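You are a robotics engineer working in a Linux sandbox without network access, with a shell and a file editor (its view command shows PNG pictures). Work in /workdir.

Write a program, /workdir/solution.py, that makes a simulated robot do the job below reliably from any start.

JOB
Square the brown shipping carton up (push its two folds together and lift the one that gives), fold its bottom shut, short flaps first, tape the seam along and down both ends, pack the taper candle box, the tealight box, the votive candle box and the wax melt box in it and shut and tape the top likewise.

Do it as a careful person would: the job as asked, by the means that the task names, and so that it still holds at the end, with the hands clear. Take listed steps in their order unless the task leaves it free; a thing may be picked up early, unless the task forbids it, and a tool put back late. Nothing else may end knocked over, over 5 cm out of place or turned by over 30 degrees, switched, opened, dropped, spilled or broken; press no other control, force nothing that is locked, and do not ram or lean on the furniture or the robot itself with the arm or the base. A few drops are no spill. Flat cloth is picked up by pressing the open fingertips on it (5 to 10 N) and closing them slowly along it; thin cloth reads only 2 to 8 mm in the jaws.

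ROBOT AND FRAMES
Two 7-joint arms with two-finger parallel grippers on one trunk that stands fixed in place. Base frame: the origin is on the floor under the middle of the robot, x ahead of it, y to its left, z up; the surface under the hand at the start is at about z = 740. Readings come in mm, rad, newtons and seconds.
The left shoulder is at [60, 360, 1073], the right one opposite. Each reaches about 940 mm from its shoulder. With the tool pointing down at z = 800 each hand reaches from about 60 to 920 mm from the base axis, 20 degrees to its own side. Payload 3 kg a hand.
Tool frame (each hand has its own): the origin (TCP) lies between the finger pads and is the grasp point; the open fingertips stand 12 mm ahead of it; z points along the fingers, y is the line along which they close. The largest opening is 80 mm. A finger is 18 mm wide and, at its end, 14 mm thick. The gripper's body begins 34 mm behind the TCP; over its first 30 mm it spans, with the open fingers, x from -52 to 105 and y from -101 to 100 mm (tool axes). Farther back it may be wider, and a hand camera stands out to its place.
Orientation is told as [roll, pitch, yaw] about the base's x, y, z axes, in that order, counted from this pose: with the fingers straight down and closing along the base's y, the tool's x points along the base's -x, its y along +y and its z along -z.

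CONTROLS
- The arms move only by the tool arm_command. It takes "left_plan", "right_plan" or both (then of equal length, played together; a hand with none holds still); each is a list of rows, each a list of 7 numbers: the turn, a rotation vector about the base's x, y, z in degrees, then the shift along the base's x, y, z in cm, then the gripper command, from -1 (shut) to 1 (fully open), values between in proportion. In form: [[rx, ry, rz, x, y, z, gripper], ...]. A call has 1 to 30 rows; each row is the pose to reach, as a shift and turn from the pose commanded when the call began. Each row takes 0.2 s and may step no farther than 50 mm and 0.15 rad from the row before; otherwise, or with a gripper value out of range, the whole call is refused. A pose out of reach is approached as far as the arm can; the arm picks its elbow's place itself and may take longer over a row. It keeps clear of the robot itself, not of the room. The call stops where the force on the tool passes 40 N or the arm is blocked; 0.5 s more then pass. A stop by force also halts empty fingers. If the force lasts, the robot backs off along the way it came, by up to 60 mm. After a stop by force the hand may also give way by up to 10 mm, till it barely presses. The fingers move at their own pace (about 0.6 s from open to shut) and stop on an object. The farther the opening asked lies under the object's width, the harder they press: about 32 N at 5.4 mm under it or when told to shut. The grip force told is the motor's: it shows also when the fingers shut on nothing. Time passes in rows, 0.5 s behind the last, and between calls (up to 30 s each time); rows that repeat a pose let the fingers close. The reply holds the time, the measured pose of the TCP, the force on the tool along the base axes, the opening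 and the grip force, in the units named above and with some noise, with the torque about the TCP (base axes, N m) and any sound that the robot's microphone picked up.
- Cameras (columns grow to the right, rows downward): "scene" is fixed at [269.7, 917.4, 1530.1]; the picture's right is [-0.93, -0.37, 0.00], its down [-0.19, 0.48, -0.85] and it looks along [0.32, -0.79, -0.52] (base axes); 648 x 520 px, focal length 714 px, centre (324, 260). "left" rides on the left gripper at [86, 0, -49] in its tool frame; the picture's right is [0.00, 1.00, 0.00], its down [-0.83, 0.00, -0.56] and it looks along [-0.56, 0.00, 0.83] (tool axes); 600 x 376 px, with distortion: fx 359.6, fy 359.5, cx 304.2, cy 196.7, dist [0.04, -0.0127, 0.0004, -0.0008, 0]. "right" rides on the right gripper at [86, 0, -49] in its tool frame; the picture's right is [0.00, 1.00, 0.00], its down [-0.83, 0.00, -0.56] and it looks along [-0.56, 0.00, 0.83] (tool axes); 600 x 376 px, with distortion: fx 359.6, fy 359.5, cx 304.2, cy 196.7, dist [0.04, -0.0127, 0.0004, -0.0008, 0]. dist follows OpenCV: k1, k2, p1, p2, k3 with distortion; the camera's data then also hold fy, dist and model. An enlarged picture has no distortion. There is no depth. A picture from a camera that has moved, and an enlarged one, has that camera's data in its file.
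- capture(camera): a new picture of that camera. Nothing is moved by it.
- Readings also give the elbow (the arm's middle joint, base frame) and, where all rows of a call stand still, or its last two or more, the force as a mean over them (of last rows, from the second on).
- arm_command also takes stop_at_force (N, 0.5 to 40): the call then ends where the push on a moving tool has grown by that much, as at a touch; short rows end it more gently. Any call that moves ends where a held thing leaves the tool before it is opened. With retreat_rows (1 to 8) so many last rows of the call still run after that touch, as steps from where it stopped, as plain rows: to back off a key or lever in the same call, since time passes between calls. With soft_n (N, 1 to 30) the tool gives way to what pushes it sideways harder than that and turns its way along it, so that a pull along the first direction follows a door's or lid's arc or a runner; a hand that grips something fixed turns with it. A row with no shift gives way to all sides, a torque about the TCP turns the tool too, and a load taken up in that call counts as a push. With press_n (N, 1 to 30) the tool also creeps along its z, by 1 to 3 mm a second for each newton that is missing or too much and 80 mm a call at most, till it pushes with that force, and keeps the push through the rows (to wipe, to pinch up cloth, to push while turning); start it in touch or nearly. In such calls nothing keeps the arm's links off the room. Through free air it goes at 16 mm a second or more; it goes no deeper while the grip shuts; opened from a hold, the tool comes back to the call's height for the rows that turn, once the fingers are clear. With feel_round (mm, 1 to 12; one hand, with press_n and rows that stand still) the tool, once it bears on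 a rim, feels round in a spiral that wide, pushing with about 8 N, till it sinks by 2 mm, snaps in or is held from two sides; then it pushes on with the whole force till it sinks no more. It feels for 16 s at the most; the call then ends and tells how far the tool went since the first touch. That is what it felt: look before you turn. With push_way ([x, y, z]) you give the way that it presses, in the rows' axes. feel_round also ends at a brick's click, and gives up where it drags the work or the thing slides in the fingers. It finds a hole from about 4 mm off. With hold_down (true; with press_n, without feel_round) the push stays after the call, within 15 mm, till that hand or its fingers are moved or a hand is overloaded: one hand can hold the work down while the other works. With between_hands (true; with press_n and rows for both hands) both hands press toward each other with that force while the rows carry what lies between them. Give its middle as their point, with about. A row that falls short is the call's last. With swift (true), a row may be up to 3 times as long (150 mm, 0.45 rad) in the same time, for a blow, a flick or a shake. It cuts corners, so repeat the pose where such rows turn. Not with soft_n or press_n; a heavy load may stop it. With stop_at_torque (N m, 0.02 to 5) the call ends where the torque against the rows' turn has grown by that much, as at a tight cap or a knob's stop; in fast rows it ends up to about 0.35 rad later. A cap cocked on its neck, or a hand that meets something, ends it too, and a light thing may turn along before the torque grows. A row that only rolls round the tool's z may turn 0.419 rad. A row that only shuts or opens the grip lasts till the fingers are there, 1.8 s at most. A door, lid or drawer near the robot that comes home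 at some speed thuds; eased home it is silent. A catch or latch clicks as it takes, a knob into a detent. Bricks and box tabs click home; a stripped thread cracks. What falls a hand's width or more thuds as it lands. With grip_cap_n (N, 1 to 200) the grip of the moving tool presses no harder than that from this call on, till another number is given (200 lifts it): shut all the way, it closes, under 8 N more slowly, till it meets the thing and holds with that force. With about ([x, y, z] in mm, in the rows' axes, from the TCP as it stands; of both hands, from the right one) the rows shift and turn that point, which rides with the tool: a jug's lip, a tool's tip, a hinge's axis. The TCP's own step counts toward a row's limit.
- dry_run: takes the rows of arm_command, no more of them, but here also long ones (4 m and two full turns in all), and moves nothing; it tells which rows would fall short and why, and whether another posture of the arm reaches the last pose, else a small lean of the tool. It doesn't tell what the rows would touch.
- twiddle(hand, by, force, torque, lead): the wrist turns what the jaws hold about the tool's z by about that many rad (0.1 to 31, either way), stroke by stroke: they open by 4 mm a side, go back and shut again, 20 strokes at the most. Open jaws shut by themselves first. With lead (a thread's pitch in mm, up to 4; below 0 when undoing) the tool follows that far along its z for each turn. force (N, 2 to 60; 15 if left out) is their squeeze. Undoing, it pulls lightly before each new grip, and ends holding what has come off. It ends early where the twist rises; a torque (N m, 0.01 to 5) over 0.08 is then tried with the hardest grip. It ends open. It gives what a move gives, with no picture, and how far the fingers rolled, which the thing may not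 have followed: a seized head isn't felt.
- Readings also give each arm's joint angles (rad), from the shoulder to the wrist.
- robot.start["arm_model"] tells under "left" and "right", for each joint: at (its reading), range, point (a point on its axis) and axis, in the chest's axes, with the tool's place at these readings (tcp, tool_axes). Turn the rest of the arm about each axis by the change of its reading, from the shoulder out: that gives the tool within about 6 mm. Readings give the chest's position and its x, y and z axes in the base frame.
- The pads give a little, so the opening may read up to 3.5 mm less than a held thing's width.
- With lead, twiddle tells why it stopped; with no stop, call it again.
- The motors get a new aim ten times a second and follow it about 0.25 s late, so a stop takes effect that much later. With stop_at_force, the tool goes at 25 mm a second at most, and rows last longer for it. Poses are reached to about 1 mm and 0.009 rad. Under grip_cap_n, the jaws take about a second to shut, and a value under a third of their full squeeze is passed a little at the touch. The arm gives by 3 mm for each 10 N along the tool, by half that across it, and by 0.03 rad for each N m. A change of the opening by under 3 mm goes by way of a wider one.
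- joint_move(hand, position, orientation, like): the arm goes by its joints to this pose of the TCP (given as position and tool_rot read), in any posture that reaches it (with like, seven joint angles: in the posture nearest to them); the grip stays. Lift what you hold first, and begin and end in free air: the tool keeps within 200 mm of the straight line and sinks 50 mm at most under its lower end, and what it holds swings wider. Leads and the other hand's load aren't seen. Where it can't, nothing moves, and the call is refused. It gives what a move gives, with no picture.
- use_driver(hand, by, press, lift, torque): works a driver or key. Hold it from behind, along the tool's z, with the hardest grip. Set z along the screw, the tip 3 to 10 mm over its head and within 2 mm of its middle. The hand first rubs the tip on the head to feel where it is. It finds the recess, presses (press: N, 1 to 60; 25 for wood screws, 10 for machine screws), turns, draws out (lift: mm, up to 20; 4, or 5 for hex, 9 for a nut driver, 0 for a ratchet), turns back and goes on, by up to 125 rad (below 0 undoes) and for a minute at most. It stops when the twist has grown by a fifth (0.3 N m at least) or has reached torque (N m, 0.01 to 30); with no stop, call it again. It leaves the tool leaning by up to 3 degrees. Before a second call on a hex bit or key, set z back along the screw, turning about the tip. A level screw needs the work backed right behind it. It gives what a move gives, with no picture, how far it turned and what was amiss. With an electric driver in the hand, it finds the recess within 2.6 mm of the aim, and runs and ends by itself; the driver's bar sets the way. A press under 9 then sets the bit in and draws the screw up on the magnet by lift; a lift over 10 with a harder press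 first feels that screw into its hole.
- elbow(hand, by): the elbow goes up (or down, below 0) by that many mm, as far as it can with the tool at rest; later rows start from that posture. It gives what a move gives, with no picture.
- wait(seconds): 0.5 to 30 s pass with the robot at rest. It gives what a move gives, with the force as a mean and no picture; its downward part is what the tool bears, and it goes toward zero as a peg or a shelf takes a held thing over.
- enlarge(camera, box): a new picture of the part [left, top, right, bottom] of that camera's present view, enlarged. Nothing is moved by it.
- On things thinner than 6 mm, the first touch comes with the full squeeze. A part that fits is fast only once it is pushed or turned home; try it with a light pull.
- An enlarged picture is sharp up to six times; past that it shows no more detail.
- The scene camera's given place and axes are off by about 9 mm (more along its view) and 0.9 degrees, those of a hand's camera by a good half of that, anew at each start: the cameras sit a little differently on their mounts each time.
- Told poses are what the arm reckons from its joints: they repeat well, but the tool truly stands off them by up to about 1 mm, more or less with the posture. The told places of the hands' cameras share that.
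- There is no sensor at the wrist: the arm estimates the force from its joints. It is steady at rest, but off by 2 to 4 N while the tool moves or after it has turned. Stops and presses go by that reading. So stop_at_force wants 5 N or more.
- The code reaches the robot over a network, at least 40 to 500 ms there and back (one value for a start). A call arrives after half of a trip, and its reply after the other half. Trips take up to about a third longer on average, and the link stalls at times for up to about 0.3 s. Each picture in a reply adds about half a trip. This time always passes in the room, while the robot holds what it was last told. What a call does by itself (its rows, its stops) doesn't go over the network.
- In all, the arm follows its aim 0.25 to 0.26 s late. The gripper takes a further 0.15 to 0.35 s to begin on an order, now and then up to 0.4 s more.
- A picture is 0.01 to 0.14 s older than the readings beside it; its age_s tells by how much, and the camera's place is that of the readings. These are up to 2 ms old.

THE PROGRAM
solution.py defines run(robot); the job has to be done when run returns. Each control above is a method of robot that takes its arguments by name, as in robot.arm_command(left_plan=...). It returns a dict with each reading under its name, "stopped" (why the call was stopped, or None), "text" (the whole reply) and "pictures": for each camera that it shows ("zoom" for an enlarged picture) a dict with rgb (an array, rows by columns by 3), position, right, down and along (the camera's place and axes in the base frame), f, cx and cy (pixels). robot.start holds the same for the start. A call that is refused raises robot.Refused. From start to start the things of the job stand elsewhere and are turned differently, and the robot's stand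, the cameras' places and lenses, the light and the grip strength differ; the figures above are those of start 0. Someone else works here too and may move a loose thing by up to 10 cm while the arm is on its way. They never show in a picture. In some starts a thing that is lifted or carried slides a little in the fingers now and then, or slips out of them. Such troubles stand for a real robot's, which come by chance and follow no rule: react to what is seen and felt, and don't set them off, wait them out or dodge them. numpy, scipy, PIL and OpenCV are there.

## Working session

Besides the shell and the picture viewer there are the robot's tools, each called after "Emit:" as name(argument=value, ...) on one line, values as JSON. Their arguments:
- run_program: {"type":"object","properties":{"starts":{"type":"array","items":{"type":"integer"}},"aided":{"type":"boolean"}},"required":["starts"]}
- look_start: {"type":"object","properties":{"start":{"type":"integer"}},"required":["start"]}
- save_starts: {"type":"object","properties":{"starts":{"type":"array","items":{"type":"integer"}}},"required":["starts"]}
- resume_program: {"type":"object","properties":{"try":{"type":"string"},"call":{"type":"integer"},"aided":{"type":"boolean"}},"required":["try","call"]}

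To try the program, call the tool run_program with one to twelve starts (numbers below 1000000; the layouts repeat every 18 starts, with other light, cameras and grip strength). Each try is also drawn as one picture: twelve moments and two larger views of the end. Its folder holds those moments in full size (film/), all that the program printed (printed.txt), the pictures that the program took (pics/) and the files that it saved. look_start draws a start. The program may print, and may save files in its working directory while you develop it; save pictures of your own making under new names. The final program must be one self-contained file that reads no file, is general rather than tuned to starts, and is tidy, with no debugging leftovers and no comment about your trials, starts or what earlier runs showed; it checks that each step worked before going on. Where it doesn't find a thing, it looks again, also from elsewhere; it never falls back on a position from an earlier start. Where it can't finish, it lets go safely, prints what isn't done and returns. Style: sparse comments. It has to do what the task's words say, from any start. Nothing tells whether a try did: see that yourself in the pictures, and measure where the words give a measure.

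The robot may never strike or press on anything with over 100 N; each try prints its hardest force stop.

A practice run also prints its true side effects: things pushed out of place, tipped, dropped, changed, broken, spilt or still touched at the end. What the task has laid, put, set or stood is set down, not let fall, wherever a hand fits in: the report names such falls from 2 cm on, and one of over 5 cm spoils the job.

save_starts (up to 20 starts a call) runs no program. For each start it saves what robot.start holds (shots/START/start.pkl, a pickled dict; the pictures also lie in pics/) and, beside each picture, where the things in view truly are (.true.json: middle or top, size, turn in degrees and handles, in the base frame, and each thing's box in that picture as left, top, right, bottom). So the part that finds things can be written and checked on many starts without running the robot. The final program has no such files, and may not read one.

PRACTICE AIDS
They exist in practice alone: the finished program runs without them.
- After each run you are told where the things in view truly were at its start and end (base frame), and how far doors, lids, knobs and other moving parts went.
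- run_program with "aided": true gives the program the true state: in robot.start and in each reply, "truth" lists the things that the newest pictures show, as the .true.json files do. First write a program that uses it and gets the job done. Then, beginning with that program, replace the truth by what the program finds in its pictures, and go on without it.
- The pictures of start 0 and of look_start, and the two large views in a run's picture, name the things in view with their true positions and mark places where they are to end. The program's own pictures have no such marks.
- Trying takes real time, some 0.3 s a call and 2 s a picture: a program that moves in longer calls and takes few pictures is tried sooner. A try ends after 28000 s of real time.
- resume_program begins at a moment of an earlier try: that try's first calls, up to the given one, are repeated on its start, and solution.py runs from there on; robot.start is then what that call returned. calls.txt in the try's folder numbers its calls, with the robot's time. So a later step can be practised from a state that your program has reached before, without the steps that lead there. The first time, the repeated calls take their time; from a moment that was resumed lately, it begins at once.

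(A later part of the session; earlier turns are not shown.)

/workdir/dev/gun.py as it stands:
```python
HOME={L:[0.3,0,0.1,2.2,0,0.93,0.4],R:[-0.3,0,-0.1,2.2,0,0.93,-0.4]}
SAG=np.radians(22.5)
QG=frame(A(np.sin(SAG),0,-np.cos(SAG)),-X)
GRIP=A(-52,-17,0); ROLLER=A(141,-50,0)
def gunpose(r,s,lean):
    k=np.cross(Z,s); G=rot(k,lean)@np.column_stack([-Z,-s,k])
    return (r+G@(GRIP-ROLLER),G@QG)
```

```bash
cd /workdir; ls; wc -l src/*
```

```text
__pycache__
b
dev
mk
mont.py
pics
runs
shots
solution.py
src
start0
v
  123 src/a_base.py
  138 src/b_arms.py
  320 src/d_job.py
   60 src/t_truth.py
   14 src/z_dev.py
  655 total
```

```bash
cd /workdir; cat src/a_base.py src/b_arms.py
```

```text
"""Squares a flat carton, folds and tapes its bottom, packs four boxes, folds and tapes its top."""
import itertools

import cv2
import numpy as np
from scipy.optimize import least_squares
from scipy.spatial.transform import Rotation

L, R = 'left', 'right'
X, Y, Z = np.eye(3)
DOWN = np.diag([-1., 1., -1.])
SHOULDER = {L: np.array([60., 360., 1073.]), R: np.array([60., -360., 1073.])}
SIDE = {L: 1, R: -1}
TABLE = 740.

# Carton, mm: spans between the middles of the boards, wall heights, flap length, board thickness.
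LONG, SHORT, LONG_HIGH, SHORT_HIGH, FLAP, BOARD = 243.5, 173.5, 101., 93., 86., 3.5
BOXES = {'taper candle box': (170, 48, 26), 'tealight box': (122, 42, 35),
         'votive candle box': (96, 50, 42), 'wax melt box': (84, 52, 28)}

# Tape gun lying on its side, from the middle of its roll: x toward the nose, y toward the blade, z up.
GUN_GRIP = np.array([-72., -26., 0.])
GUN_ROLLER = np.array([107., -59., 0.])
GUN_MIDDLE = 29.
GUN_SAG = 29.


class Failed(Exception):
    """A step could not be done."""


def vec(*values):
    return np.array(values, float)


def unit(v):
    return np.asarray(v, float) / np.linalg.norm(v)


def sin(degrees):
    return np.sin(np.radians(degrees))


def cos(degrees):
    return np.cos(np.radians(degrees))


def wrap(degrees, period=360.):
    return (degrees + period / 2) % period - period / 2


def ramp(x, low, high):
    return float(np.clip((x - low) / (high - low), 0, 1))


def rot(axis, degrees):
    return Rotation.from_rotvec(unit(axis) * np.radians(degrees)).as_matrix()


def heading(degrees):
    return vec(cos(degrees), sin(degrees), 0)


def azimuth(v):
    return np.degrees(np.arctan2(v[1], v[0]))


def at_height(p, z):
    return vec(p[0], p[1], z)


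def frame(z, x):
    z = unit(z)
    x = unit(x - z * (x @ z))
    return np.column_stack([x, np.cross(z, x), z])


def leaning(toward, degrees, camera):
    """Fingers down, the wrist leaning toward one side, the camera on another."""
    return frame(-Z * cos(degrees) - toward * sin(degrees), camera)


def tip_at(point, Q, x=0., y=0.):
    """The pose that puts the spot (x, y) of the fingertips' plane on a point."""
    return point - Q @ vec(x, y, 12), Q


def turn_between(Qa, Qb):
    return Rotation.from_matrix(Qb @ Qa.T).as_rotvec()


def blend(a, b, t):
    return a[0] + (b[0] - a[0]) * t, Rotation.from_rotvec(turn_between(a[1], b[1]) * t).as_matrix() @ a[1]


def shifted(pose, by):
    return pose[0] + by, pose[1]


def steps(points, sizes):
    """Points along a polyline of parameters, no farther apart than sizes; without the first."""
    points = np.array(points, float)
    out = []
        count = max(1, int(np.ceil(np.max(np.abs(b - a) / sizes))))
        out += list(np.linspace(a, b, count + 1)[1:])
    return out


def rectangle(centre, yaw, x_range, y_range):
    e, n = heading(yaw)[:2], heading(yaw + 90)[:2]
    return np.array([centre[:2] + e * x_range[i] + n * y_range[j] for i, j in ((0, 0), (1, 0), (1, 1), (0, 1))])


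def gap(a, b):
    """Clearance of two rectangles along their sides' normals; negative where they overlap."""
    axes = np.array([unit(r[i] - r[0]) for r in (a, b) for i in (1, 3)]).T
    pa, pb = a @ axes, b @ axes
    return np.maximum(pa.min(0) - pb.max(0), pb.min(0) - pa.max(0)).max()


def least_gap(shape, others):
    return min([gap(shape, other) for other in others], default=1e3)


class Arms:
    """Absolute poses on top of the robot's relative rows."""

    POSTURE = {L: [0.3, 0, 0.1, 2.2, 0, 0.93, 0.4], R: [-0.3, 0, -0.1, 2.2, 0, 0.93, -0.4]}
    PARK = {L: vec(400, 470, 1100), R: vec(420, -300, 1100)}

    def __init__(self, robot):
        self.robot = robot
        self.last = robot.start
        self.aim = {h: self.pose(h) for h in (L, R)}
        self.opening = {h: 0. if self.squeeze(h) > 5 else self.width(h) for h in (L, R)}
        self.sounds = []

    def pose(self, h):
        turn = Rotation.from_euler('xyz', self.last[h + '_tool_rot']).as_matrix()
        return np.array(self.last[h + '_position'], float), turn @ DOWN

    def force(self, h):
        return np.array(self.last[h + '_force'], float)

    def width(self, h):
        return self.last[h + '_grip_width']

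    def squeeze(self, h):
        return self.last[h + '_gripper_force']

    def note(self, reply):
        if 'left_position' in reply:
            self.last = reply
        for line in reply['text'].splitlines():
            if line.startswith('heard:'):
                self.sounds += [sound.strip() for sound in line[6:].split(',')]
        return reply

    def wait(self, seconds=0.5):
        self.note(self.robot.wait(seconds=seconds))

    def play(self, rows, **options):
        """Runs equally long lists of poses; False if the arms were stopped or fell short."""
        for first in range(0, len(next(iter(rows.values()))), 30):
            part = {h: poses[first:first + 30] for h, poses in rows.items()}
            plans = {h + '_plan': [np.r_[np.degrees(turn_between(self.aim[h][1], Q)), (p - self.aim[h][0]) / 10,
                                         np.clip(self.opening[h] / 40 - 1, -1, 1)].tolist() for p, Q in poses]
                     for h, poses in part.items()}
            reply = self.note(self.robot.arm_command(**plans, **options))
            arrived = not reply['stopped']
            for h, poses in part.items():
                self.aim[h] = poses[-1]
                p, Q = self.pose(h)
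                slack = 3 + 0.35 * np.linalg.norm(self.force(h))
                if (reply['stopped'] or np.linalg.norm(p - poses[-1][0]) > slack
                        or np.linalg.norm(turn_between(Q, poses[-1][1])) > 0.01 * slack):
                    self.aim[h] = p, Q
                    arrived = arrived and 'out of reach' not in reply['text']
            if not arrived:
                return False
            if any(self.aim[h] is not poses[-1] for h, poses in part.items()):
                return self.move({h: poses[first + len(part[h]) - 1:] for h, poses in rows.items()}, **options) \
                    if len(next(iter(rows.values()))) > 1 else True
        return True

    def move(self, paths, step=40., spin=7., **options):
        """Goes through a pose or a list of poses for each hand, at most step mm and spin degrees a row."""
        paths = {h: path if isinstance(path, list) else [path] for h, path in paths.items()}
        rows = {h: [] for h in paths}
        here = dict(self.aim)
        for i in range(max(map(len, paths.values()))):
            goal = {h: path[min(i, len(path) - 1)] for h, path in paths.items()}
            count = int(np.ceil(max(max(np.linalg.norm(goal[h][0] - here[h][0]) / step, 1e-6,
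                                        np.degrees(np.linalg.norm(turn_between(here[h][1], goal[h][1]))) / spin)
                                    for h in paths)))
            for h in paths:
                rows[h] += [blend(here[h], goal[h], (j + 1) / count) for j in range(count)]
            here = goal
        return self.play(rows, **options)

    def go(self, paths, step=40., spin=7., **options):
        if not self.move(paths, step, spin, **options):
            raise Failed('an arm was stopped or could not reach')

    def shift(self, shifts, step=40.):
        self.go({h: shifted(self.aim[h], by) for h, by in shifts.items()}, step)

    def jaws(self, openings):
        self.opening.update(openings)
        self.play({h: [self.aim[h]] * 2 for h in openings})

    @staticmethod
    def yaw(h, pose):
        """The turn of a tool about the vertical, counted so that the wrist's range has no jump."""
        x, y, z, w = Rotation.from_matrix(pose[1] @ DOWN).as_quat()
        middle = azimuth(pose[0] - SHOULDER[h]) - 45 * SIDE[h]
        return middle + wrap(2 * np.degrees(np.arctan2(z, w)) - middle)

    def travel(self, goals, height, step=45., spin=8.):
        """Up to a height, across, turning the way that the wrist can, and down to the goals."""
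        paths = {}
        for h, goal in goals.items():
            a, b = [(at_height(p, max(p[2], height)), Q) for p, Q in (self.aim[h], goal)]
            paths[h] = a, b, self.yaw(h, b) - self.yaw(h, a)
        count = int(max(max(np.linalg.norm(b[0] - a[0]) / step, abs(turn) / spin) for a, b, turn in paths.values()) * 1.1) + 1
        for h, (a, b, turn) in paths.items():
            unturned = b[0], rot(Z, -turn) @ b[1]
            across = [(t, blend(a, unturned, t)) for t in np.linspace(0, 1, count + 1)]
            paths[h] = [(p, rot(Z, turn * t) @ Q) for t, (p, Q) in across] + [goals[h]]
        self.go(paths, step, spin)

    def untwist(self, h, like=None):
        """Brings the arm into an easy posture with the tool where it is."""
        p, Q = self.aim[h]
        self.note(self.robot.joint_move(hand=h, position=p.tolist(), like=like or self.POSTURE[h],
                                        orientation=Rotation.from_matrix(Q @ DOWN).as_euler('xyz').tolist()))
        self.aim[h] = self.pose(h)

    def park(self, *hands):
        self.travel({h: (self.PARK[h], DOWN) for h in hands}, 1080)
        for h in hands:
            angles = self.last[h + '_joint angles']
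            if abs(angles[4]) > 0.35 or abs(angles[2]) > 1:
                self.untwist(h)

    def press(self, ways, newtons, limit, rest=None):
        """Creeps along each hand's way until the hands push with that force; the travel, or None."""
        if rest is None:
            self.wait()
            rest = {h: self.force(h) for h in ways}
        gone = 0.
        while True:
            push = np.mean([(rest[h] - self.force(h)) @ way for h, way in ways.items()])
            if push >= newtons - 0.5:
                return gone
            if gone >= limit:
                return None
            step = np.clip((newtons - push) / 3.3, 0.4, 3)
            self.go({h: [shifted(self.aim[h], way * step)] * 3 for h, way in ways.items()})
            gone += step
```

```bash
cd /workdir; cat src/t_truth.py src/d_job.py src/z_dev.py; cat mk; cat /tmp/m1.py
```

```text
class Eyes:
    def __init__(self, robot, arms):
        self.robot, self.arms = robot, arms
        self.T = {t['name']: t for t in robot.start.get('truth') or []}
        self.edge = 340.

    def truth(self):
        now = {}
        for c in ('scene', L, R):
            rep = self.arms.note(self.robot.capture(camera=c))
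            now.update({t['name'].replace('brown shipping carton', 'C'): t for t in rep['truth']})
        self.T.update(now)
        return now

    def carton(self):
        T = self.truth(); us = []; ws = []
        for n, sg in (('front bottom', -1), ('front top', 1), ('back bottom', 1), ('back top', -1)):
            if f'C {n} flap' in T: us.append(sg * np.array(T[f'C {n} flap']['axis']))
        for n in ('left', 'right', 'back'):
            if f'C {n} wall' in T:
                t = T[f'C {n} wall']; ws.append(-np.array(t['axis'])); a = t['now'] if n != 'back' else 180 - t['now']
        u = unit(np.mean(us, 0)); w = unit(np.mean(ws, 0)); v = unit(np.cross(u, w))
        c = np.array(T['C']['centre']) if 'C' in T else np.array(T['C back wall']['centre']) - 170 * (u * cos(a) + v * sin(a)) - 3.5 * v
        mid = c + 85 * (u * cos(a) + v * sin(a)) + 1.75 * v
        print('   C', mid.round(), f'u{azimuth(u):.0f} a{a:.0f} wz{w[2]:.2f}', *[('k' if 'back' in n else n[2]) + n.split()[2][0] + f"{t['now']:.0f}" for n, t in sorted(T.items()) if 'flap' in n and abs(t['now']) > 1.5])
        return c, u, v, w, a, mid

    def survey(self):
        self.arms.travel({L: (vec(520, 330, 1150), DOWN), R: (vec(480, -250, 1150), DOWN)}, 1000)
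        self.truth()
        self.arms.park(L, R)
        c, u = self.carton()[:2]
        self.edge = float(np.interp(c[0], (400, 530, 575, 630), (290, 340, 430, 445)))

    def lying(self):
        c, u, v, w, a, mid = self.carton()
        return at_height(c, TABLE), heading(azimuth(u)), a

    def standing(self):
        c, u, v, w, a, mid = self.carton()
        return at_height(mid, TABLE), heading(wrap(azimuth(u), 180)), a if w[2] < 0 else 180 - a

    def gun(self, fresh=True):
        if fresh: self.truth()
        t = self.T['red tape gun']
        return np.array(t['centre']) + rot(Z, t['yaw']) @ vec(34, 9, 0), t['yaw']

    def box(self, name, fresh=True):
        if fresh: self.truth()
        return np.array(self.T[name]['centre']), self.T[name]['yaw']

    def gun_slip(self):
        t = self.truth().get('red tape gun')
        p, Q = self.arms.pose(L)
        if not t: print('   gun unseen w', self.arms.width(L), 'F', self.arms.squeeze(L)); return vec(0,0,0)
        d = GUN_TOOL @ Q.T @ (np.array(t['centre']) - p) + GUN_GRIP + vec(34, 9, 0)
        print('   gun slip', d.round(1), 'w', self.arms.width(L), 'F', self.arms.squeeze(L))
        return vec(d[0], 0, 0)


GUN_TOOL = frame(vec(sin(GUN_SAG), 0, -cos(GUN_SAG)), X)


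class Job:
    def __init__(self, robot):
        self.arms = Arms(robot)
        self.eyes = Eyes(robot, self.arms)
        self.gun_home = None
        self.packed = []

    # Where things go

    def box_outlines(self, but=None):
        places = [(self.eyes.box(name, False), size) for name, size in BOXES.items()
                  if name != but and name not in self.packed]
        return [rectangle(c, yaw, (-size[0] / 2, size[0] / 2), (-size[1] / 2, size[1] / 2)) for (c, yaw), size in places]

    def gun_outlines(self):
        hub, yaw = self.eyes.gun(False)
        return [rectangle(hub, yaw, (-57, 122), (-73, 56)), rectangle(hub, yaw, (-190, -57), (-45, -12))]

    def turning_spot(self, centre):
        """Where the lying carton can be turned round."""
        others = self.box_outlines() + self.gun_outlines()
        rims = np.concatenate([np.linspace(r, np.roll(r, 1, 0), 12).reshape(-1, 2) for r in others])

        def cost(p):
            room = np.linalg.norm(rims - p[:2], axis=1).min()
            return 10 * max(0, 225 - room) + abs(p[0] - 520) + 0.5 * abs(p[1] - 110)
        return min((vec(x, y, TABLE) for x in self.eyes.edge + np.arange(85, 260, 10) for y in range(0, 300, 10)), key=cost)

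    def working_spot(self):
        """Where and how the carton stands so that both arms can work on it and the boxes can be picked up."""
        others = self.box_outlines() + self.gun_outlines()
        hands = [rectangle(*self.eyes.box(name, False), (-55, 55), (-105, 105)) for name in BOXES if name not in self.packed]

        def seam(p):
            return azimuth(p - SHOULDER[L]) + 58

        def cost(p):
            outline = rectangle(p, seam(p), (-125, 125), (-90, 90))
            reach = np.linalg.norm((p - SHOULDER[L])[:2])
            return (10 * max(0, 45 - least_gap(outline, others)) + 3 * max(0, 15 - least_gap(outline, hands))
                    + abs(reach - 545) + 0.3 * abs(p[1] - 40))
        spot = min((vec(x, y, TABLE) for x in self.eyes.edge + np.arange(100, 270, 10) for y in range(-40, 260, 10)), key=cost)
        return spot, seam(spot)

    # Squaring

    def square(self):
        arms = self.arms
        centre, u, _ = self.eyes.lying()
        w = np.cross(Z, u)
        stopper, lifter = (L, R) if u[1] < 0 else (R, L)
        others = self.box_outlines() + self.gun_outlines()

        def room(offset):
            fingers = ((288, 325), (offset - 12, offset + 12)), ((-155, -120), (offset - 42, offset + 42))
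            return min(10, *[least_gap(rectangle(centre, azimuth(u), *f), others) for f in fingers]) - abs(offset) / 20
        centre = centre + w * max(range(-20, 21, 5), key=room)
        floor = {L: 0., R: 0.}

        def stop(s, z, tilt):
            return tip_at(centre + u * s + Z * (z + floor[stopper]), leaning(-u, tilt, -u), x=9)

        def hook(s, z, tilt):
            Q = leaning(u, tilt, -w * np.sign(w[0]))
            return tip_at(centre + u * s + Z * (z + floor[lifter]), Q, y=40 * np.sign(Q[:, 1] @ u))

        arms.opening.update({stopper: 40, lifter: 80})
        arms.travel({stopper: stop(-150, 70, 0), lifter: hook(300, 70, 6)}, TABLE + 200)
        arms.go({stopper: stop(-150, 4, 0), lifter: hook(300, 5, 6)}, 15)
        for h, clear in ((stopper, 4), (lifter, 5 - 14 * sin(6))):
            gone = arms.press({h: -Z}, 5, 9)
            if gone is None:
                raise Failed('the table was not felt beside the carton')
            floor[h] = clear - gone + 1.5
            arms.shift({h: Z * gone})
        print('floor', vec(*floor.values()))
        arms.go({stopper: stop(-146, 0.8, 5), lifter: hook(298, 9.8, 6)}, 5)
        arms.wait()
        rest = {h: arms.force(h) for h in (L, R)}
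        arms.go({stopper: stop(-139, 0.8, 5), lifter: hook(292, 9.8, 6)}, 2)
        gone = arms.press({stopper: u, lifter: -u}, 7, 7, rest)
        if gone is None:
            raise Failed('the folds were not felt between the hands')

        def opened(a):
            tilt = 5 + 22 * ramp(a, 25, 60)
            give = max(0, 21 - 69 * cos(a) / sin(a))
            return {stopper: stop(-139 + gone - give, 0.8, tilt),
                    lifter: hook(122 - gone + 170 * cos(a) + 3 * ramp(a, 40, 90),
                                 3.9 + 170 * sin(a), 6 - 5 * ramp(a, 60, 90))}

        print('gone', gone)
        for first, last in itertools.pairwise((2, 12, 20, 28, 45, 60, 75, 90)):
            poses = [opened(a) for a in steps([first, last], 2)]
            arms.go({h: [pose[h] for pose in poses] for h in (L, R)})
            if last in(20,75,90): print(last, arms.force(stopper) - rest[stopper], arms.force(lifter) - rest[lifter])
            if last < 30 and not 2 < (arms.force(lifter) - rest[lifter]) @ u < 22:
                raise Failed('the fold did not give')
        print('top press', arms.press({lifter: -Z}, 14, 8, rest))
        arms.go({stopper: [stop(-190, 5, 27), stop(-215, 70, 20), stop(-330, 130, 20), stop(-350, 260, 10)]}, 25)

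        # Card springs back, so the creases are bent well past square.
        top = arms.aim[lifter]
        for arc in ([(90, 0), (105, 0), (131, 2)], [(131, 2), (90, 2), (75, 5), (62, 13)]):
            arms.go({lifter: [shifted(top, 170 * (u * cos(a) + Z * (sin(a) - 1)) + Z * up) for a, up in steps(arc, (2.5, 9))]})
            print(arms.force(lifter) - rest[lifter])
            arms.wait(8)
        arms.shift({lifter: Z * 60 + u * 5}, 15)
        arms.park(L, R)
        if self.eyes.lying()[2] < 55:
            raise Failed('the carton did not stay open')

    def turn_lying(self):
        """Turns the open carton between both hands until its bottom faces the left arm."""
        arms = self.arms
        for _ in range(3):
            centre, u, skew = self.eyes.lying()
            turn = wrap(180 - azimuth(u))
            spot = self.turning_spot(centre)
            if abs(turn) < 12 and np.linalg.norm(spot - centre) < 50:
                return
            print('turn spot', spot)
            top = centre + u * 170 * cos(skew) + Z * (170 * sin(skew) - 3)
            left = np.sign((rot(Z, turn / 2) @ u)[1])
            out = {L: u * left, R: -u * left}
            span = {h: 133 + (7 if out[h] @ u < 0 else 0) for h in out}
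            beside = {h: (top + out[h] * (span[h] + 18), frame(-Z, out[h])) for h in out}
            arms.opening.update({L: 80, R: 80})
            arms.travel({h: shifted(beside[h], Z * 60) for h in out}, TABLE + 260)
            arms.go(beside, 20)
            arms.wait()
            rest = {h: arms.force(h) for h in out}
            arms.shift({h: -15 * out[h] for h in out}, 5)
            if arms.press({h: -out[h] for h in out}, 4, 14, rest) is None:
                raise Failed('the carton was not felt between the hands')
            held = dict(arms.aim)
            arms.go({h: [(centre + (spot - centre) * ramp(t, 0, 0.35) + rot(Z, turn * ramp(t, 0.15, 1)) @ (held[h][0] - centre),
                          rot(Z, turn * ramp(t, 0.15, 1)) @ held[h][1]) for t in np.linspace(0, 1, 40)] for h in out}, 15)
            arms.shift({h: rot(Z, turn) @ out[h] * 20 for h in out}, 8)
            arms.park(L, R)
        raise Failed('the carton could not be turned')

    def stand_up(self):
        """Takes the carton by an upper flap and stands it bottom up on the working spot."""
        arms = self.arms
        centre, u, skew = self.eyes.lying()
        w = np.cross(Z, u)
        grip = centre + u * (170 * cos(skew) - 30) + Z * (170 * sin(skew) + 5) - w * 118
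        Q = frame(w, u)
        arms.opening[L] = 40
        arms.travel({L: (grip - w * 70, Q)}, TABLE + 260)
        arms.go({L: (grip, Q)}, 12)
        arms.jaws({L: 0})
        print('flap width', arms.width(L), arms.squeeze(L))
        pivot = centre + w * 136.5
        arms.go({L: [(pivot + rot(-u, 90 * t) @ (grip - pivot) - w * 200 * t + Z * 12 * ramp(t, 0, 0.3), rot(-u, 90 * t) @ Q)
                     for t in np.linspace(0, 1, 30)]})
        spot, seam = self.working_spot()
        print('spot', spot, seam)
        p, Q = arms.aim[L]
        turn = rot(Z, wrap(seam + 8 - azimuth(-u)))
        goal = at_height(spot + turn @ w * 84, p[2]), turn @ Q
        arms.go({L: goal}, 12, 3)
        arms.shift({L: -Z * 12}, 3)
        arms.jaws({L: 30})
        arms.shift({L: Z * 50}, 15)
        arms.park(L)

    # Folding

    def fold_short_flaps(self, rim, deepest):
        """Both hands bend the short flaps in at once, so that their pushes cancel and square the carton."""
        arms = self.arms
        centre, s, skew = self.eyes.standing()
        normal = rot(Z, 90 - skew) @ s

        def pose(h, bend, reach):
            side = SIDE[h]
            bend = min(bend, deepest[h])
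            inward = -side * unit(normal + (s - normal) * ramp(bend, 0, 80))
            Q = frame(-Z, side * rot(Z, 70) @ s)
            point = (centre + side * s * LONG / 2 + Z * (rim - 4) + reach * (Z * cos(bend) + inward * sin(bend))
                     + 2 * (Z * sin(bend) - inward * cos(bend)))
            return tip_at(point, Q, y=54 * np.sign(Q[:, 1] @ inward))

        arms.opening.update({L: 80, R: 80})
        arms.travel({h: pose(h, -14, 130) for h in (L, R)}, TABLE + rim + 150)
        arms.go({h: pose(h, -24, 64) for h in (L, R)}, 15)
        arc = steps([(-24, 64), (0, 60), (90, 59), (105, 60), (120, 64), (90, 59), (60, 66), (30, 120)], (5, 8))
        arms.go({h: [pose(h, *a) for a in arc] for h in (L, R)})
        arms.park(L, R)

    def fold_long_flaps(self, rim):
        """The right hand keeps both short flaps down until the first long flap covers them."""
        arms = self.arms
        centre, s, _ = self.eyes.standing()
        k = np.cross(Z, s)

        def holder(along, up, roll):
            Q = rot(-k, roll) @ leaning(-k, 28, k)
            return tip_at(centre + s * along + k * 4 + Z * (rim + up), Q, x=-9, y=-54 * np.sign(Q[:, 1] @ s))

        def folder(h, bend, reach):
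            inward = -SIDE[h] * k
            point = (centre - inward * SHORT / 2 + s * (132 if h == L else 0) + Z * rim
                     + reach * (Z * cos(bend) + inward * sin(bend)) + 2 * (Z * sin(bend) - inward * cos(bend)))
            return tip_at(point, leaning(-inward, 20, -inward))

        def fold(h, *arc):
            arms.go({h: [folder(h, *a) for a in steps(arc, (3, 4))]})

        edge = FLAP - 2.5
        crease = (48, edge), (89, edge), (89, edge), (70, edge + 1), (55, edge + 5), (45, 115)
        arms.opening.update({L: 80, R: 80})
        arms.travel({L: folder(L, 0, 125), R: holder(-72, 120, 15)}, TABLE + rim + 150)
        arms.go({L: folder(L, -1, 94), R: holder(-72, 55, 15)}, 15)
        arms.go({R: [holder(*a) for a in steps([(-72, 55, 15), (-66, 22, 15), (-47, 20, 15), (-48, 0, 13), (-54, -6, 0)], (4, 4, 2))]})
        print('holder', arms.force(R)); self.eyes.standing()
        fold(L, (-1, 94), (-1, edge), (48, edge))
        self.eyes.standing()
        arms.go({R: [shifted(arms.aim[R], Z * 36 - k * 8), shifted(arms.aim[R], Z * 105 - k * 35)]}, 12)
        arms.shift({R: Z * 20 - k * 120})
        fold(L, *crease)
        arms.park(L, R)
        centre, s, _ = self.eyes.standing()
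        k = np.cross(Z, s)
        arms.travel({R: folder(R, 0, 125)}, TABLE + rim + 150)
        fold(R, (0, 125), (-1, 94), (-1, edge), *crease)
        arms.park(R)

    # Taping

    def gun_grip(self, hub, yaw):
        return hub + rot(Z, yaw) @ GUN_GRIP, rot(Z, yaw) @ GUN_TOOL

    def take_gun(self):
        arms = self.arms
        self.gun_home = self.eyes.gun()
        grip = self.gun_grip(*self.gun_home)
        back = -heading(self.gun_home[1])
        arms.opening[L] = 40
        arms.travel({L: shifted(grip, Z * 70 + back * 8)}, 1080)
        arms.go({L: [shifted(grip, back * 8), grip]}, 10)
        print('q', arms.last['left_joint angles'])
        arms.jaws({L: 0})
        arms.shift({L: Z * 30}, 6)
        self.eyes.gun_slip()

    def swing(self, seam):
        """The way of the gun from over its place to upright beside the carton."""
        p, Q = self.gun_grip(*self.gun_home)
        high, beside = at_height(p, 1060), vec(560, 360, 1220)
        return [(high, Q)] + [(beside, self.gun_pose(beside, heading(seam), lean)[1]) for lean in (50, 0)]

    @staticmethod
    def gun_pose(roller, s, lean, pry=0., slip=np.zeros(3)):
        k = np.cross(Z, s)
        G = rot(k, lean) @ np.column_stack([-Z, -s, k])
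        return roller + G @ (GUN_GRIP - GUN_ROLLER - slip), rot(k, pry) @ G @ GUN_TOOL

    def tape(self, rim):
        arms = self.arms
        centre, s, _ = self.eyes.standing()
        k = np.cross(Z, s)
        slip = self.eyes.gun_slip()

        def holder(along, across, up, side, tilt):
            toward = rot(Z, side) @ s
            return tip_at(centre + s * along + k * across + Z * (rim + up), leaning(toward, tilt, toward), x=9)

        def roller(along, up, lean, pry=0.):
            return self.gun_pose(centre + s * along + Z * (rim + up), s, lean, pry, slip)

        def roll(*way, pace=4):
            arms.go({L: [roller(*a) for a in steps([here[0], *way], (pace, pace, 3, 3))]})
            here[0] = way[-1]
            print(way[-1], arms.force(L), round(arms.width(L), 1))

        here = [(-160, 50, 0, 0)]
        arms.go({L: roller(*here[0])}, 25)
        roll((-160, -44, 0, 0), pace=15); print(arms.last['left_joint angles'])
        arms.opening[R] = 64
        arms.travel({R: holder(80, 0, 70, -45, 30)}, TABLE + rim + 100)
        arms.go({R: holder(80, 0, -5.5, -45, 30)}, 5)
        self.eyes.standing(); mark(self, 'held')
        roll((-136, -44, 0, 0))
        for pry in (5, 10, 15): roll((-133, -44, 0, -pry))
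        roll((-133, -9, 0, -15), pace=2)
        roll((-138, -8, 0, 0), (-138, 8, 0, 0), (-124, 20, 0, 0), (-113, 18, 0, 0), (-113, 11, 0, 0))
        self.eyes.gun_slip()
        roll((30, 11, 0, 0), pace=3)
        arms.go({R: [holder(80, 0, 20, -45, 30), holder(80, -130, 35, -45, 30), holder(-55, -140, 40, -90, 25)]})
        roll((112, 10, 40, 0), pace=3)
        arms.go({R: holder(-55, -50, 20, -90, 25)})
        arms.go({R: holder(-55, -50, -5, -90, 25)}, 5); mark(self, 'top')
        roll((122, 12, 48, 0), (136, 5, 50, 0), (139, -10, 50, 0))
        for pry in (7, 14, 20): roll((133, -10, 50, pry))
        roll((133, -46, 50, 20), pace=2); print(arms.last['left_joint angles'])
        roll((138, -50, 50, 0)); mark(self, 'laid')
        for a in ((138, -68, 45, 0), (140, -66, 38, 0), (144, -64, 30, 0), (148, -62, 22, 0), (150, -58, 12, 0)):
            roll(a); arms.wait(1)
            if 'snap' in arms.sounds: break
        roll((170, -50, 30, 0), (170, 50, 20, 0), pace=10)
        self.eyes.gun_slip()
        arms.shift({R: Z * 40}, 10)
        arms.park(R)

    def return_gun(self):
        arms = self.arms
        grip = self.gun_grip(*self.gun_home)
        arms.go({L: self.swing(25)[::-1][1:] + [shifted(grip, Z * 20)]}, 35, 6)
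        arms.go({L: shifted(grip, Z)}, 4)
        arms.jaws({L: 40})
        arms.shift({L: Z * 70 - heading(self.gun_home[1]) * 15}, 12)
        arms.park(L)


np.set_printoptions(precision=1, suppress=True, linewidth=200)
_note = Arms.note
def _loud(self, reply):
    extra = [l[:150] for l in reply['text'].split('\n') if not l.startswith(('clock', 'left_', 'right_', 'chest')) and 'joints allow' not in l and 'stops so far' not in l and 'as much as was asked' not in l and l != 'taken' and l.strip()]
    extra = [l.replace('hand out of reach, approached as far as the arm can', 'SHORT').replace('(1 is at the shoulder)', '') for l in extra if 'mean over' not in l]
    if extra: print('   !!', _count[0] + 1, *extra)
    _count[0] += 1
    return _note(self, reply)
_count = [0]
Arms.note = _loud
def mark(job, name):
    print('==', name, 'call', _count[0], 't', round(job.arms.last['clock']))
#!/bin/bash
cd /workdir; cat src/a_base.py src/b_arms.py ${EYES:-src/t_truth.py} src/d_job.py src/z_dev.py - > solution.py; python3 -m py_compile solution.py
def run(robot):
    j=Job(robot); j.eyes.survey(); print(j.eyes.edge)
    j.square(); mark(j,'square'); j.turn_lying(); mark(j,'turn'); j.stand_up(); mark(j,'stand')
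    j.fold_short_flaps(186.5,{L:120,R:120}); mark(j,'short'); j.fold_long_flaps(186.5); mark(j,'long')
    s=j.eyes.standing()[1]; j.take_gun(); mark(j,'gun')
    j.arms.go({L:j.swing(azimuth(s))},35,6); j.eyes.gun_slip(); print(j.arms.last['left_joint angles']); mark(j,'swing')
    j.tape(186.5); mark(j,'taped'); j.return_gun(); mark(j,'back'); print(j.eyes.gun())
```

```bash
cd /workdir; ls runs | tail -4; ls runs/042*; cat runs/042*/printed.txt | tail -30; sed -n 45,72p runs/042*/calls.txt | cut -c1-260
```

```text
039_start13
040_start13
041_start13
042_start4
calls.txt
film
film.png
pics
printed.txt
solution.py
75 [-0.9  1.  -3.6] [ 0.3 -1.8  2.2]
90 [-0.1  2.7 -1.3] [ 0.5 -2.7  4.2]
top press 6.121212121212122
[0.9 2.2 4.7]
[0.4 2.  1.7]
   C [530.  62. 821.] u-90 a66 wz0.00
== square call 53 t 91
   C [530.  62. 821.] u-90 a66 wz0.00
turn spot [485. 110. 740.]
   !! 69 the right forearm leant on something, up to 16 N stopped in row 23 (right hand): the arm was blocked (forearm on something outside); the commanded pose is now the measured one
Traceback (most recent call last):
  File "solution.py", line 658, in run
    j.square(); mark(j,'square'); j.turn_lying(); mark(j,'turn'); j.stand_up(); mark(j,'stand')
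                                  ~~~~~~~~~~~~^^
  File "solution.py", line 466, in turn_lying
    arms.park(L, R)
    ~~~~~~~~~^^^^^^
  File "solution.py", line 241, in park
    self.travel({h: (self.PARK[h], DOWN) for h in hands}, 1080)
    ~~~~~~~~~~~^^^^^^^^^^^^^^^^^^^^^^^^^^^^^^^^^^^^^^^^^^^^^^^^
  File "solution.py", line 231, in travel
    self.go(paths, step, spin)
    ~~~~~~~^^^^^^^^^^^^^^^^^^^
  File "solution.py", line 204, in go
    raise Failed('an arm was stopped or could not reach')
<run_path>.Failed: an arm was stopped or could not reach
45 62.0 s arm_command
46 70.7 s wait
47 77.1 s arm_command
48 85.8 s wait
49 87.4 s arm_command
50 91.4 s arm_command
51 91.6 s capture
52 91.8 s capture
53 92.0 s capture
54 92.3 s capture
55 92.5 s capture
56 92.7 s capture
57 97.2 s arm_command
58 98.5 s arm_command
59 99.6 s wait
60 100.9 s arm_command
61 102.1 s arm_command
62 103.4 s arm_command
63 104.6 s arm_command
64 105.9 s arm_command
65 107.1 s arm_command
66 113.8 s arm_command
67 116.5 s arm_command
68 117.7 s arm_command
69 122.9 s arm_command
```

```bash
cd /workdir; cat dev/kin.py dev/kin2.py dev/vis.py dev/layouts.py mont.py
```

```text
import pickle, numpy as np
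exec(open('/workdir/dev/lib0.py').read())
M=pickle.load(open('/workdir/shots/0/start.pkl','rb'))['arm_model']
def rod(a,t):
    K=np.array([[0,-a[2],a[1]],[a[2],0,-a[0]],[-a[1],a[0],0]]); return np.eye(3)+np.sin(t)*K+(1-np.cos(t))*K@K
def fk(h,q):
    m=M[h]; Q=np.eye(3); t=A(0,0,1073); P=[];AX=[]
    for i in range(7):
        a=unit(m['axis'][i]); p=np.array(m['point'][i]); P.append(Q@p+t); AX.append(Q@a)
        S=rod(a,q[i]-m['at'][i]); t=t+Q@(p-S@p); Q=Q@S
    return Q@np.array(m['tcp'])+t,Q@np.array(m['tool_axes']).T,np.array(P),np.array(AX)
def ik(h,p,Q,q,it=60,mid=0.05):
    q=np.array(q,float); rg=np.array(M[h]['range'])
    for k in range(it):
        t,S,P,AX=fk(h,q); e=np.r_[(p-t)/300,Rot.from_matrix(Q@S.T).as_rotvec()]
        J=np.vstack([np.cross(AX,t-P).T/300,AX.T]); Ji=J.T@np.linalg.inv(J@J.T+1e-3*np.eye(6))
        x=(q-rg.mean(1))/(rg[:,1]-rg[:,0])*2
        dq=Ji@e-(mid if k<it*0.7 else 0)*(np.eye(7)-Ji@J)@(x**5); q=np.clip(q+dq*min(1,0.3/max(1e-9,abs(dq).max())),rg[:,0],rg[:,1])
    return q,np.linalg.norm(e)
exec(open('/workdir/dev/kin.py').read()); exec(open('/workdir/dev/gun.py').read())
RG=np.array(M[L]['range'])
def fkN(h,q):
    m=M[h]; n=len(q); Q=np.tile(np.eye(3),(n,1,1)); t=np.tile(A(0,0,1073),(n,1)); P=[];AX=[]
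    for i in range(7):
        a=unit(m['axis'][i]); p=np.array(m['point'][i]); P.append(Q@p+t); AX.append(Q@a)
        K=np.array([[0,-a[2],a[1]],[a[2],0,-a[0]],[-a[1],a[0],0]]); th=(q[:,i]-m['at'][i])[:,None,None]
        S=np.eye(3)+np.sin(th)*K+(1-np.cos(th))*(K@K); t=t+np.einsum('nij,nj->ni',Q,p-S@p); Q=Q@S
    return Q@np.array(m['tcp'])+t,Q@np.array(m['tool_axes']).T,np.stack(P,1),np.stack(AX,1)
def allik(h,p,Q,n=150):
    q=np.random.default_rng(0).uniform(RG[:,0],RG[:,1],(n,7)); q[:,3]=2.2; q[:,0]*=.6; q[:,2]*=.6
    for k in range(45):
        t,S,P,AX=fkN(h,q); e=np.c_[(p-t)/300,Rot.from_matrix(Q@S.transpose(0,2,1)).as_rotvec()]
        J=np.concatenate([np.cross(AX,t[:,None]-P)/300,AX],2).transpose(0,2,1)
        dq=(J.transpose(0,2,1)@np.linalg.solve(J@J.transpose(0,2,1)+1e-3*np.eye(6),e[...,None]))[...,0]
        q=np.clip(q+dq*np.minimum(1,.5/(abs(dq).max(1,keepdims=True)+1e-9)),RG[:,0],RG[:,1])
    ok=(np.linalg.norm(e,axis=1)<.005)&(P[:,3,2]>860)&(P[:,3,1]*(1 if h==L else -1)>200)
    m=np.minimum(q-RG[:,0],RG[:,1]-q); m[:,3]=np.minimum(m[:,3],q[:,3]-.6)
    o=np.argsort(-m.min(1)); o=o[ok[o]]
    return q[o],m[o],P[o,3]
def tell(h,p,Q):
    q,m,E=allik(h,p,Q)
    if not len(q): return ' -- '
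    return f'{m[0].min():.2f}j{m[0].argmin()+1} q5={q[0,4]:.1f} q6={q[0,5]:.1f} E{E[0,2]:.0f}'
import numpy as np, cv2, json
def load(f):
    k=json.load(open(f[:-4]+'.json')); k={a:(np.array(b) if isinstance(b,list) else b) for a,b in k.items()}
    k['rgb']=cv2.imread(f)[:,:,::-1].copy(); return k
def project(k,P):
    d=np.asarray(P,float)-k['position']; z=d@k['along']; x=d@k['right']/z; y=d@k['down']/z
    if 'dist' in k:
        k1,k2,p1,p2,k3=k['dist']; r=x*x+y*y; r=np.minimum(r,2.5); s=1+k1*r+k2*r*r+k3*r**3
        x,y=x*s+2*p1*x*y+p2*(r+2*x*x),y*s+p1*(r+2*y*y)+2*p2*x*y
    return np.stack([k['cx']+k['f']*x,k['cy']+k.get('fy',k['f'])*y],-1)
def ray(k,u,v):
    K=np.array([[k['f'],0,k['cx']],[0,k.get('fy',k['f']),k['cy']],[0,0,1.]])
    x,y=cv2.undistortPoints(np.array([[[u,v]]],float),K,np.array(k.get('dist',np.zeros(5)),float))[0,0]
    return k['along']+x*k['right']+y*k['down']
def hit(k,u,v,o,n=(0,0,1)):
    d=ray(k,u,v); n=np.array(n,float); return k['position']+d*((np.array(o)-k['position'])@n)/(d@n)
def rect(k,o,a,b,ra,rb,s=2,grid=20):
    U,V=np.meshgrid(np.arange(ra[0],ra[1],1/s),np.arange(rb[0],rb[1],1/s))
    m=project(k,np.array(o)+U[...,None]*np.array(a)+V[...,None]*np.array(b)).astype(np.float32)
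    im=cv2.remap(k['rgb'],m[...,0],m[...,1],cv2.INTER_CUBIC)
    if grid:
        for x in range(int(np.ceil(ra[0]/grid))*grid,ra[1],grid):
            cv2.putText(im,str(x),(int((x-ra[0])*s)-8,10),0,0.33,(0,0,255))
            for y in range(int(np.ceil(rb[0]/grid))*grid,rb[1],grid):
                cv2.putText(im,str(y),(0,int((y-rb[0])*s)+3),0,0.33,(0,0,255)); cv2.circle(im,(int((x-ra[0])*s),int((y-rb[0])*s)),1,(0,255,255),-1)
    return im
def save(im,f='/workdir/v/m.png'): cv2.imwrite(f,im[:,:,::-1] if im.ndim==3 else im)
import json,glob,numpy as np,cv2,pickle
def things(s):
    T={}
    for f in glob.glob(f'/workdir/shots/{s}/pics/*.true.json'):
        for t in json.load(open(f))['things']: T[t['name'].replace('brown shipping carton','C')]=t
    return T
def corners(c,size,yaw):
    a=np.radians(yaw); e=np.array([np.cos(a),np.sin(a)]); n=np.array([-e[1],e[0]])
    return np.array([np.array(c[:2])+e*size[0]/2*i+n*size[1]/2*j for i,j in((1,1),(1,-1),(-1,-1),(-1,1))])
if __name__=='__main__':
    exec(open('/workdir/dev/vis.py').read())
    ims=[]
    for s in range(18):
        T=things(s); k=load(glob.glob(f'shots/{s}/pics/*scene.png')[0]); sc=.26
        im=rect(k,(1150,500,740),(0,-1,0),(-1,0,0),(0,1100),(0,900),sc,0).copy()
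        px=lambda P:np.int32(np.c_[500-P[:,1],1150-P[:,0]]*sc)
        for n,t in T.items():
            if 'size' in t and 'centre' in t:
                c,size=t['centre'],t['size']
                if n=='C': a=np.radians(t['yaw']); c=np.array(c[:2])+85*np.array([np.cos(a),np.sin(a)]); size=(410,273)
                cv2.polylines(im,[px(corners(c,size,t['yaw']))],True,(0,0,255),1)
        cv2.polylines(im,[px(corners((560,80),(247,177),25))],True,(255,0,0),1)
        cv2.putText(im,str(s),(5,15),0,.5,(255,255,0)); ims.append(im)
    save(np.vstack([np.hstack(ims[i:i+6]) for i in (0,6,12)]))
import sys
from PIL import Image, ImageDraw
def mont(files,out,cols=3,scale=1.0):
    ims=[Image.open(f).convert('RGB') for f in files]
    ims=[i.resize((int(i.width*scale),int(i.height*scale)),Image.LANCZOS) for i in ims]
    w=max(i.width for i in ims);h=max(i.height for i in ims)
    rows=(len(ims)+cols-1)//cols
    W=Image.new('RGB',(w*min(cols,len(ims)),h*rows))
    for j,i in enumerate(ims):
        ImageDraw.Draw(i).text((3,3),files[j].split('/')[-1],fill=(255,0,255))
        W.paste(i,(w*(j%cols),h*(j//cols)))
    W.save(out); print(W.size)
if __name__=='__main__':
    mont(sys.argv[3:],'/workdir/v/m.png',int(sys.argv[1]),float(sys.argv[2]))
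```

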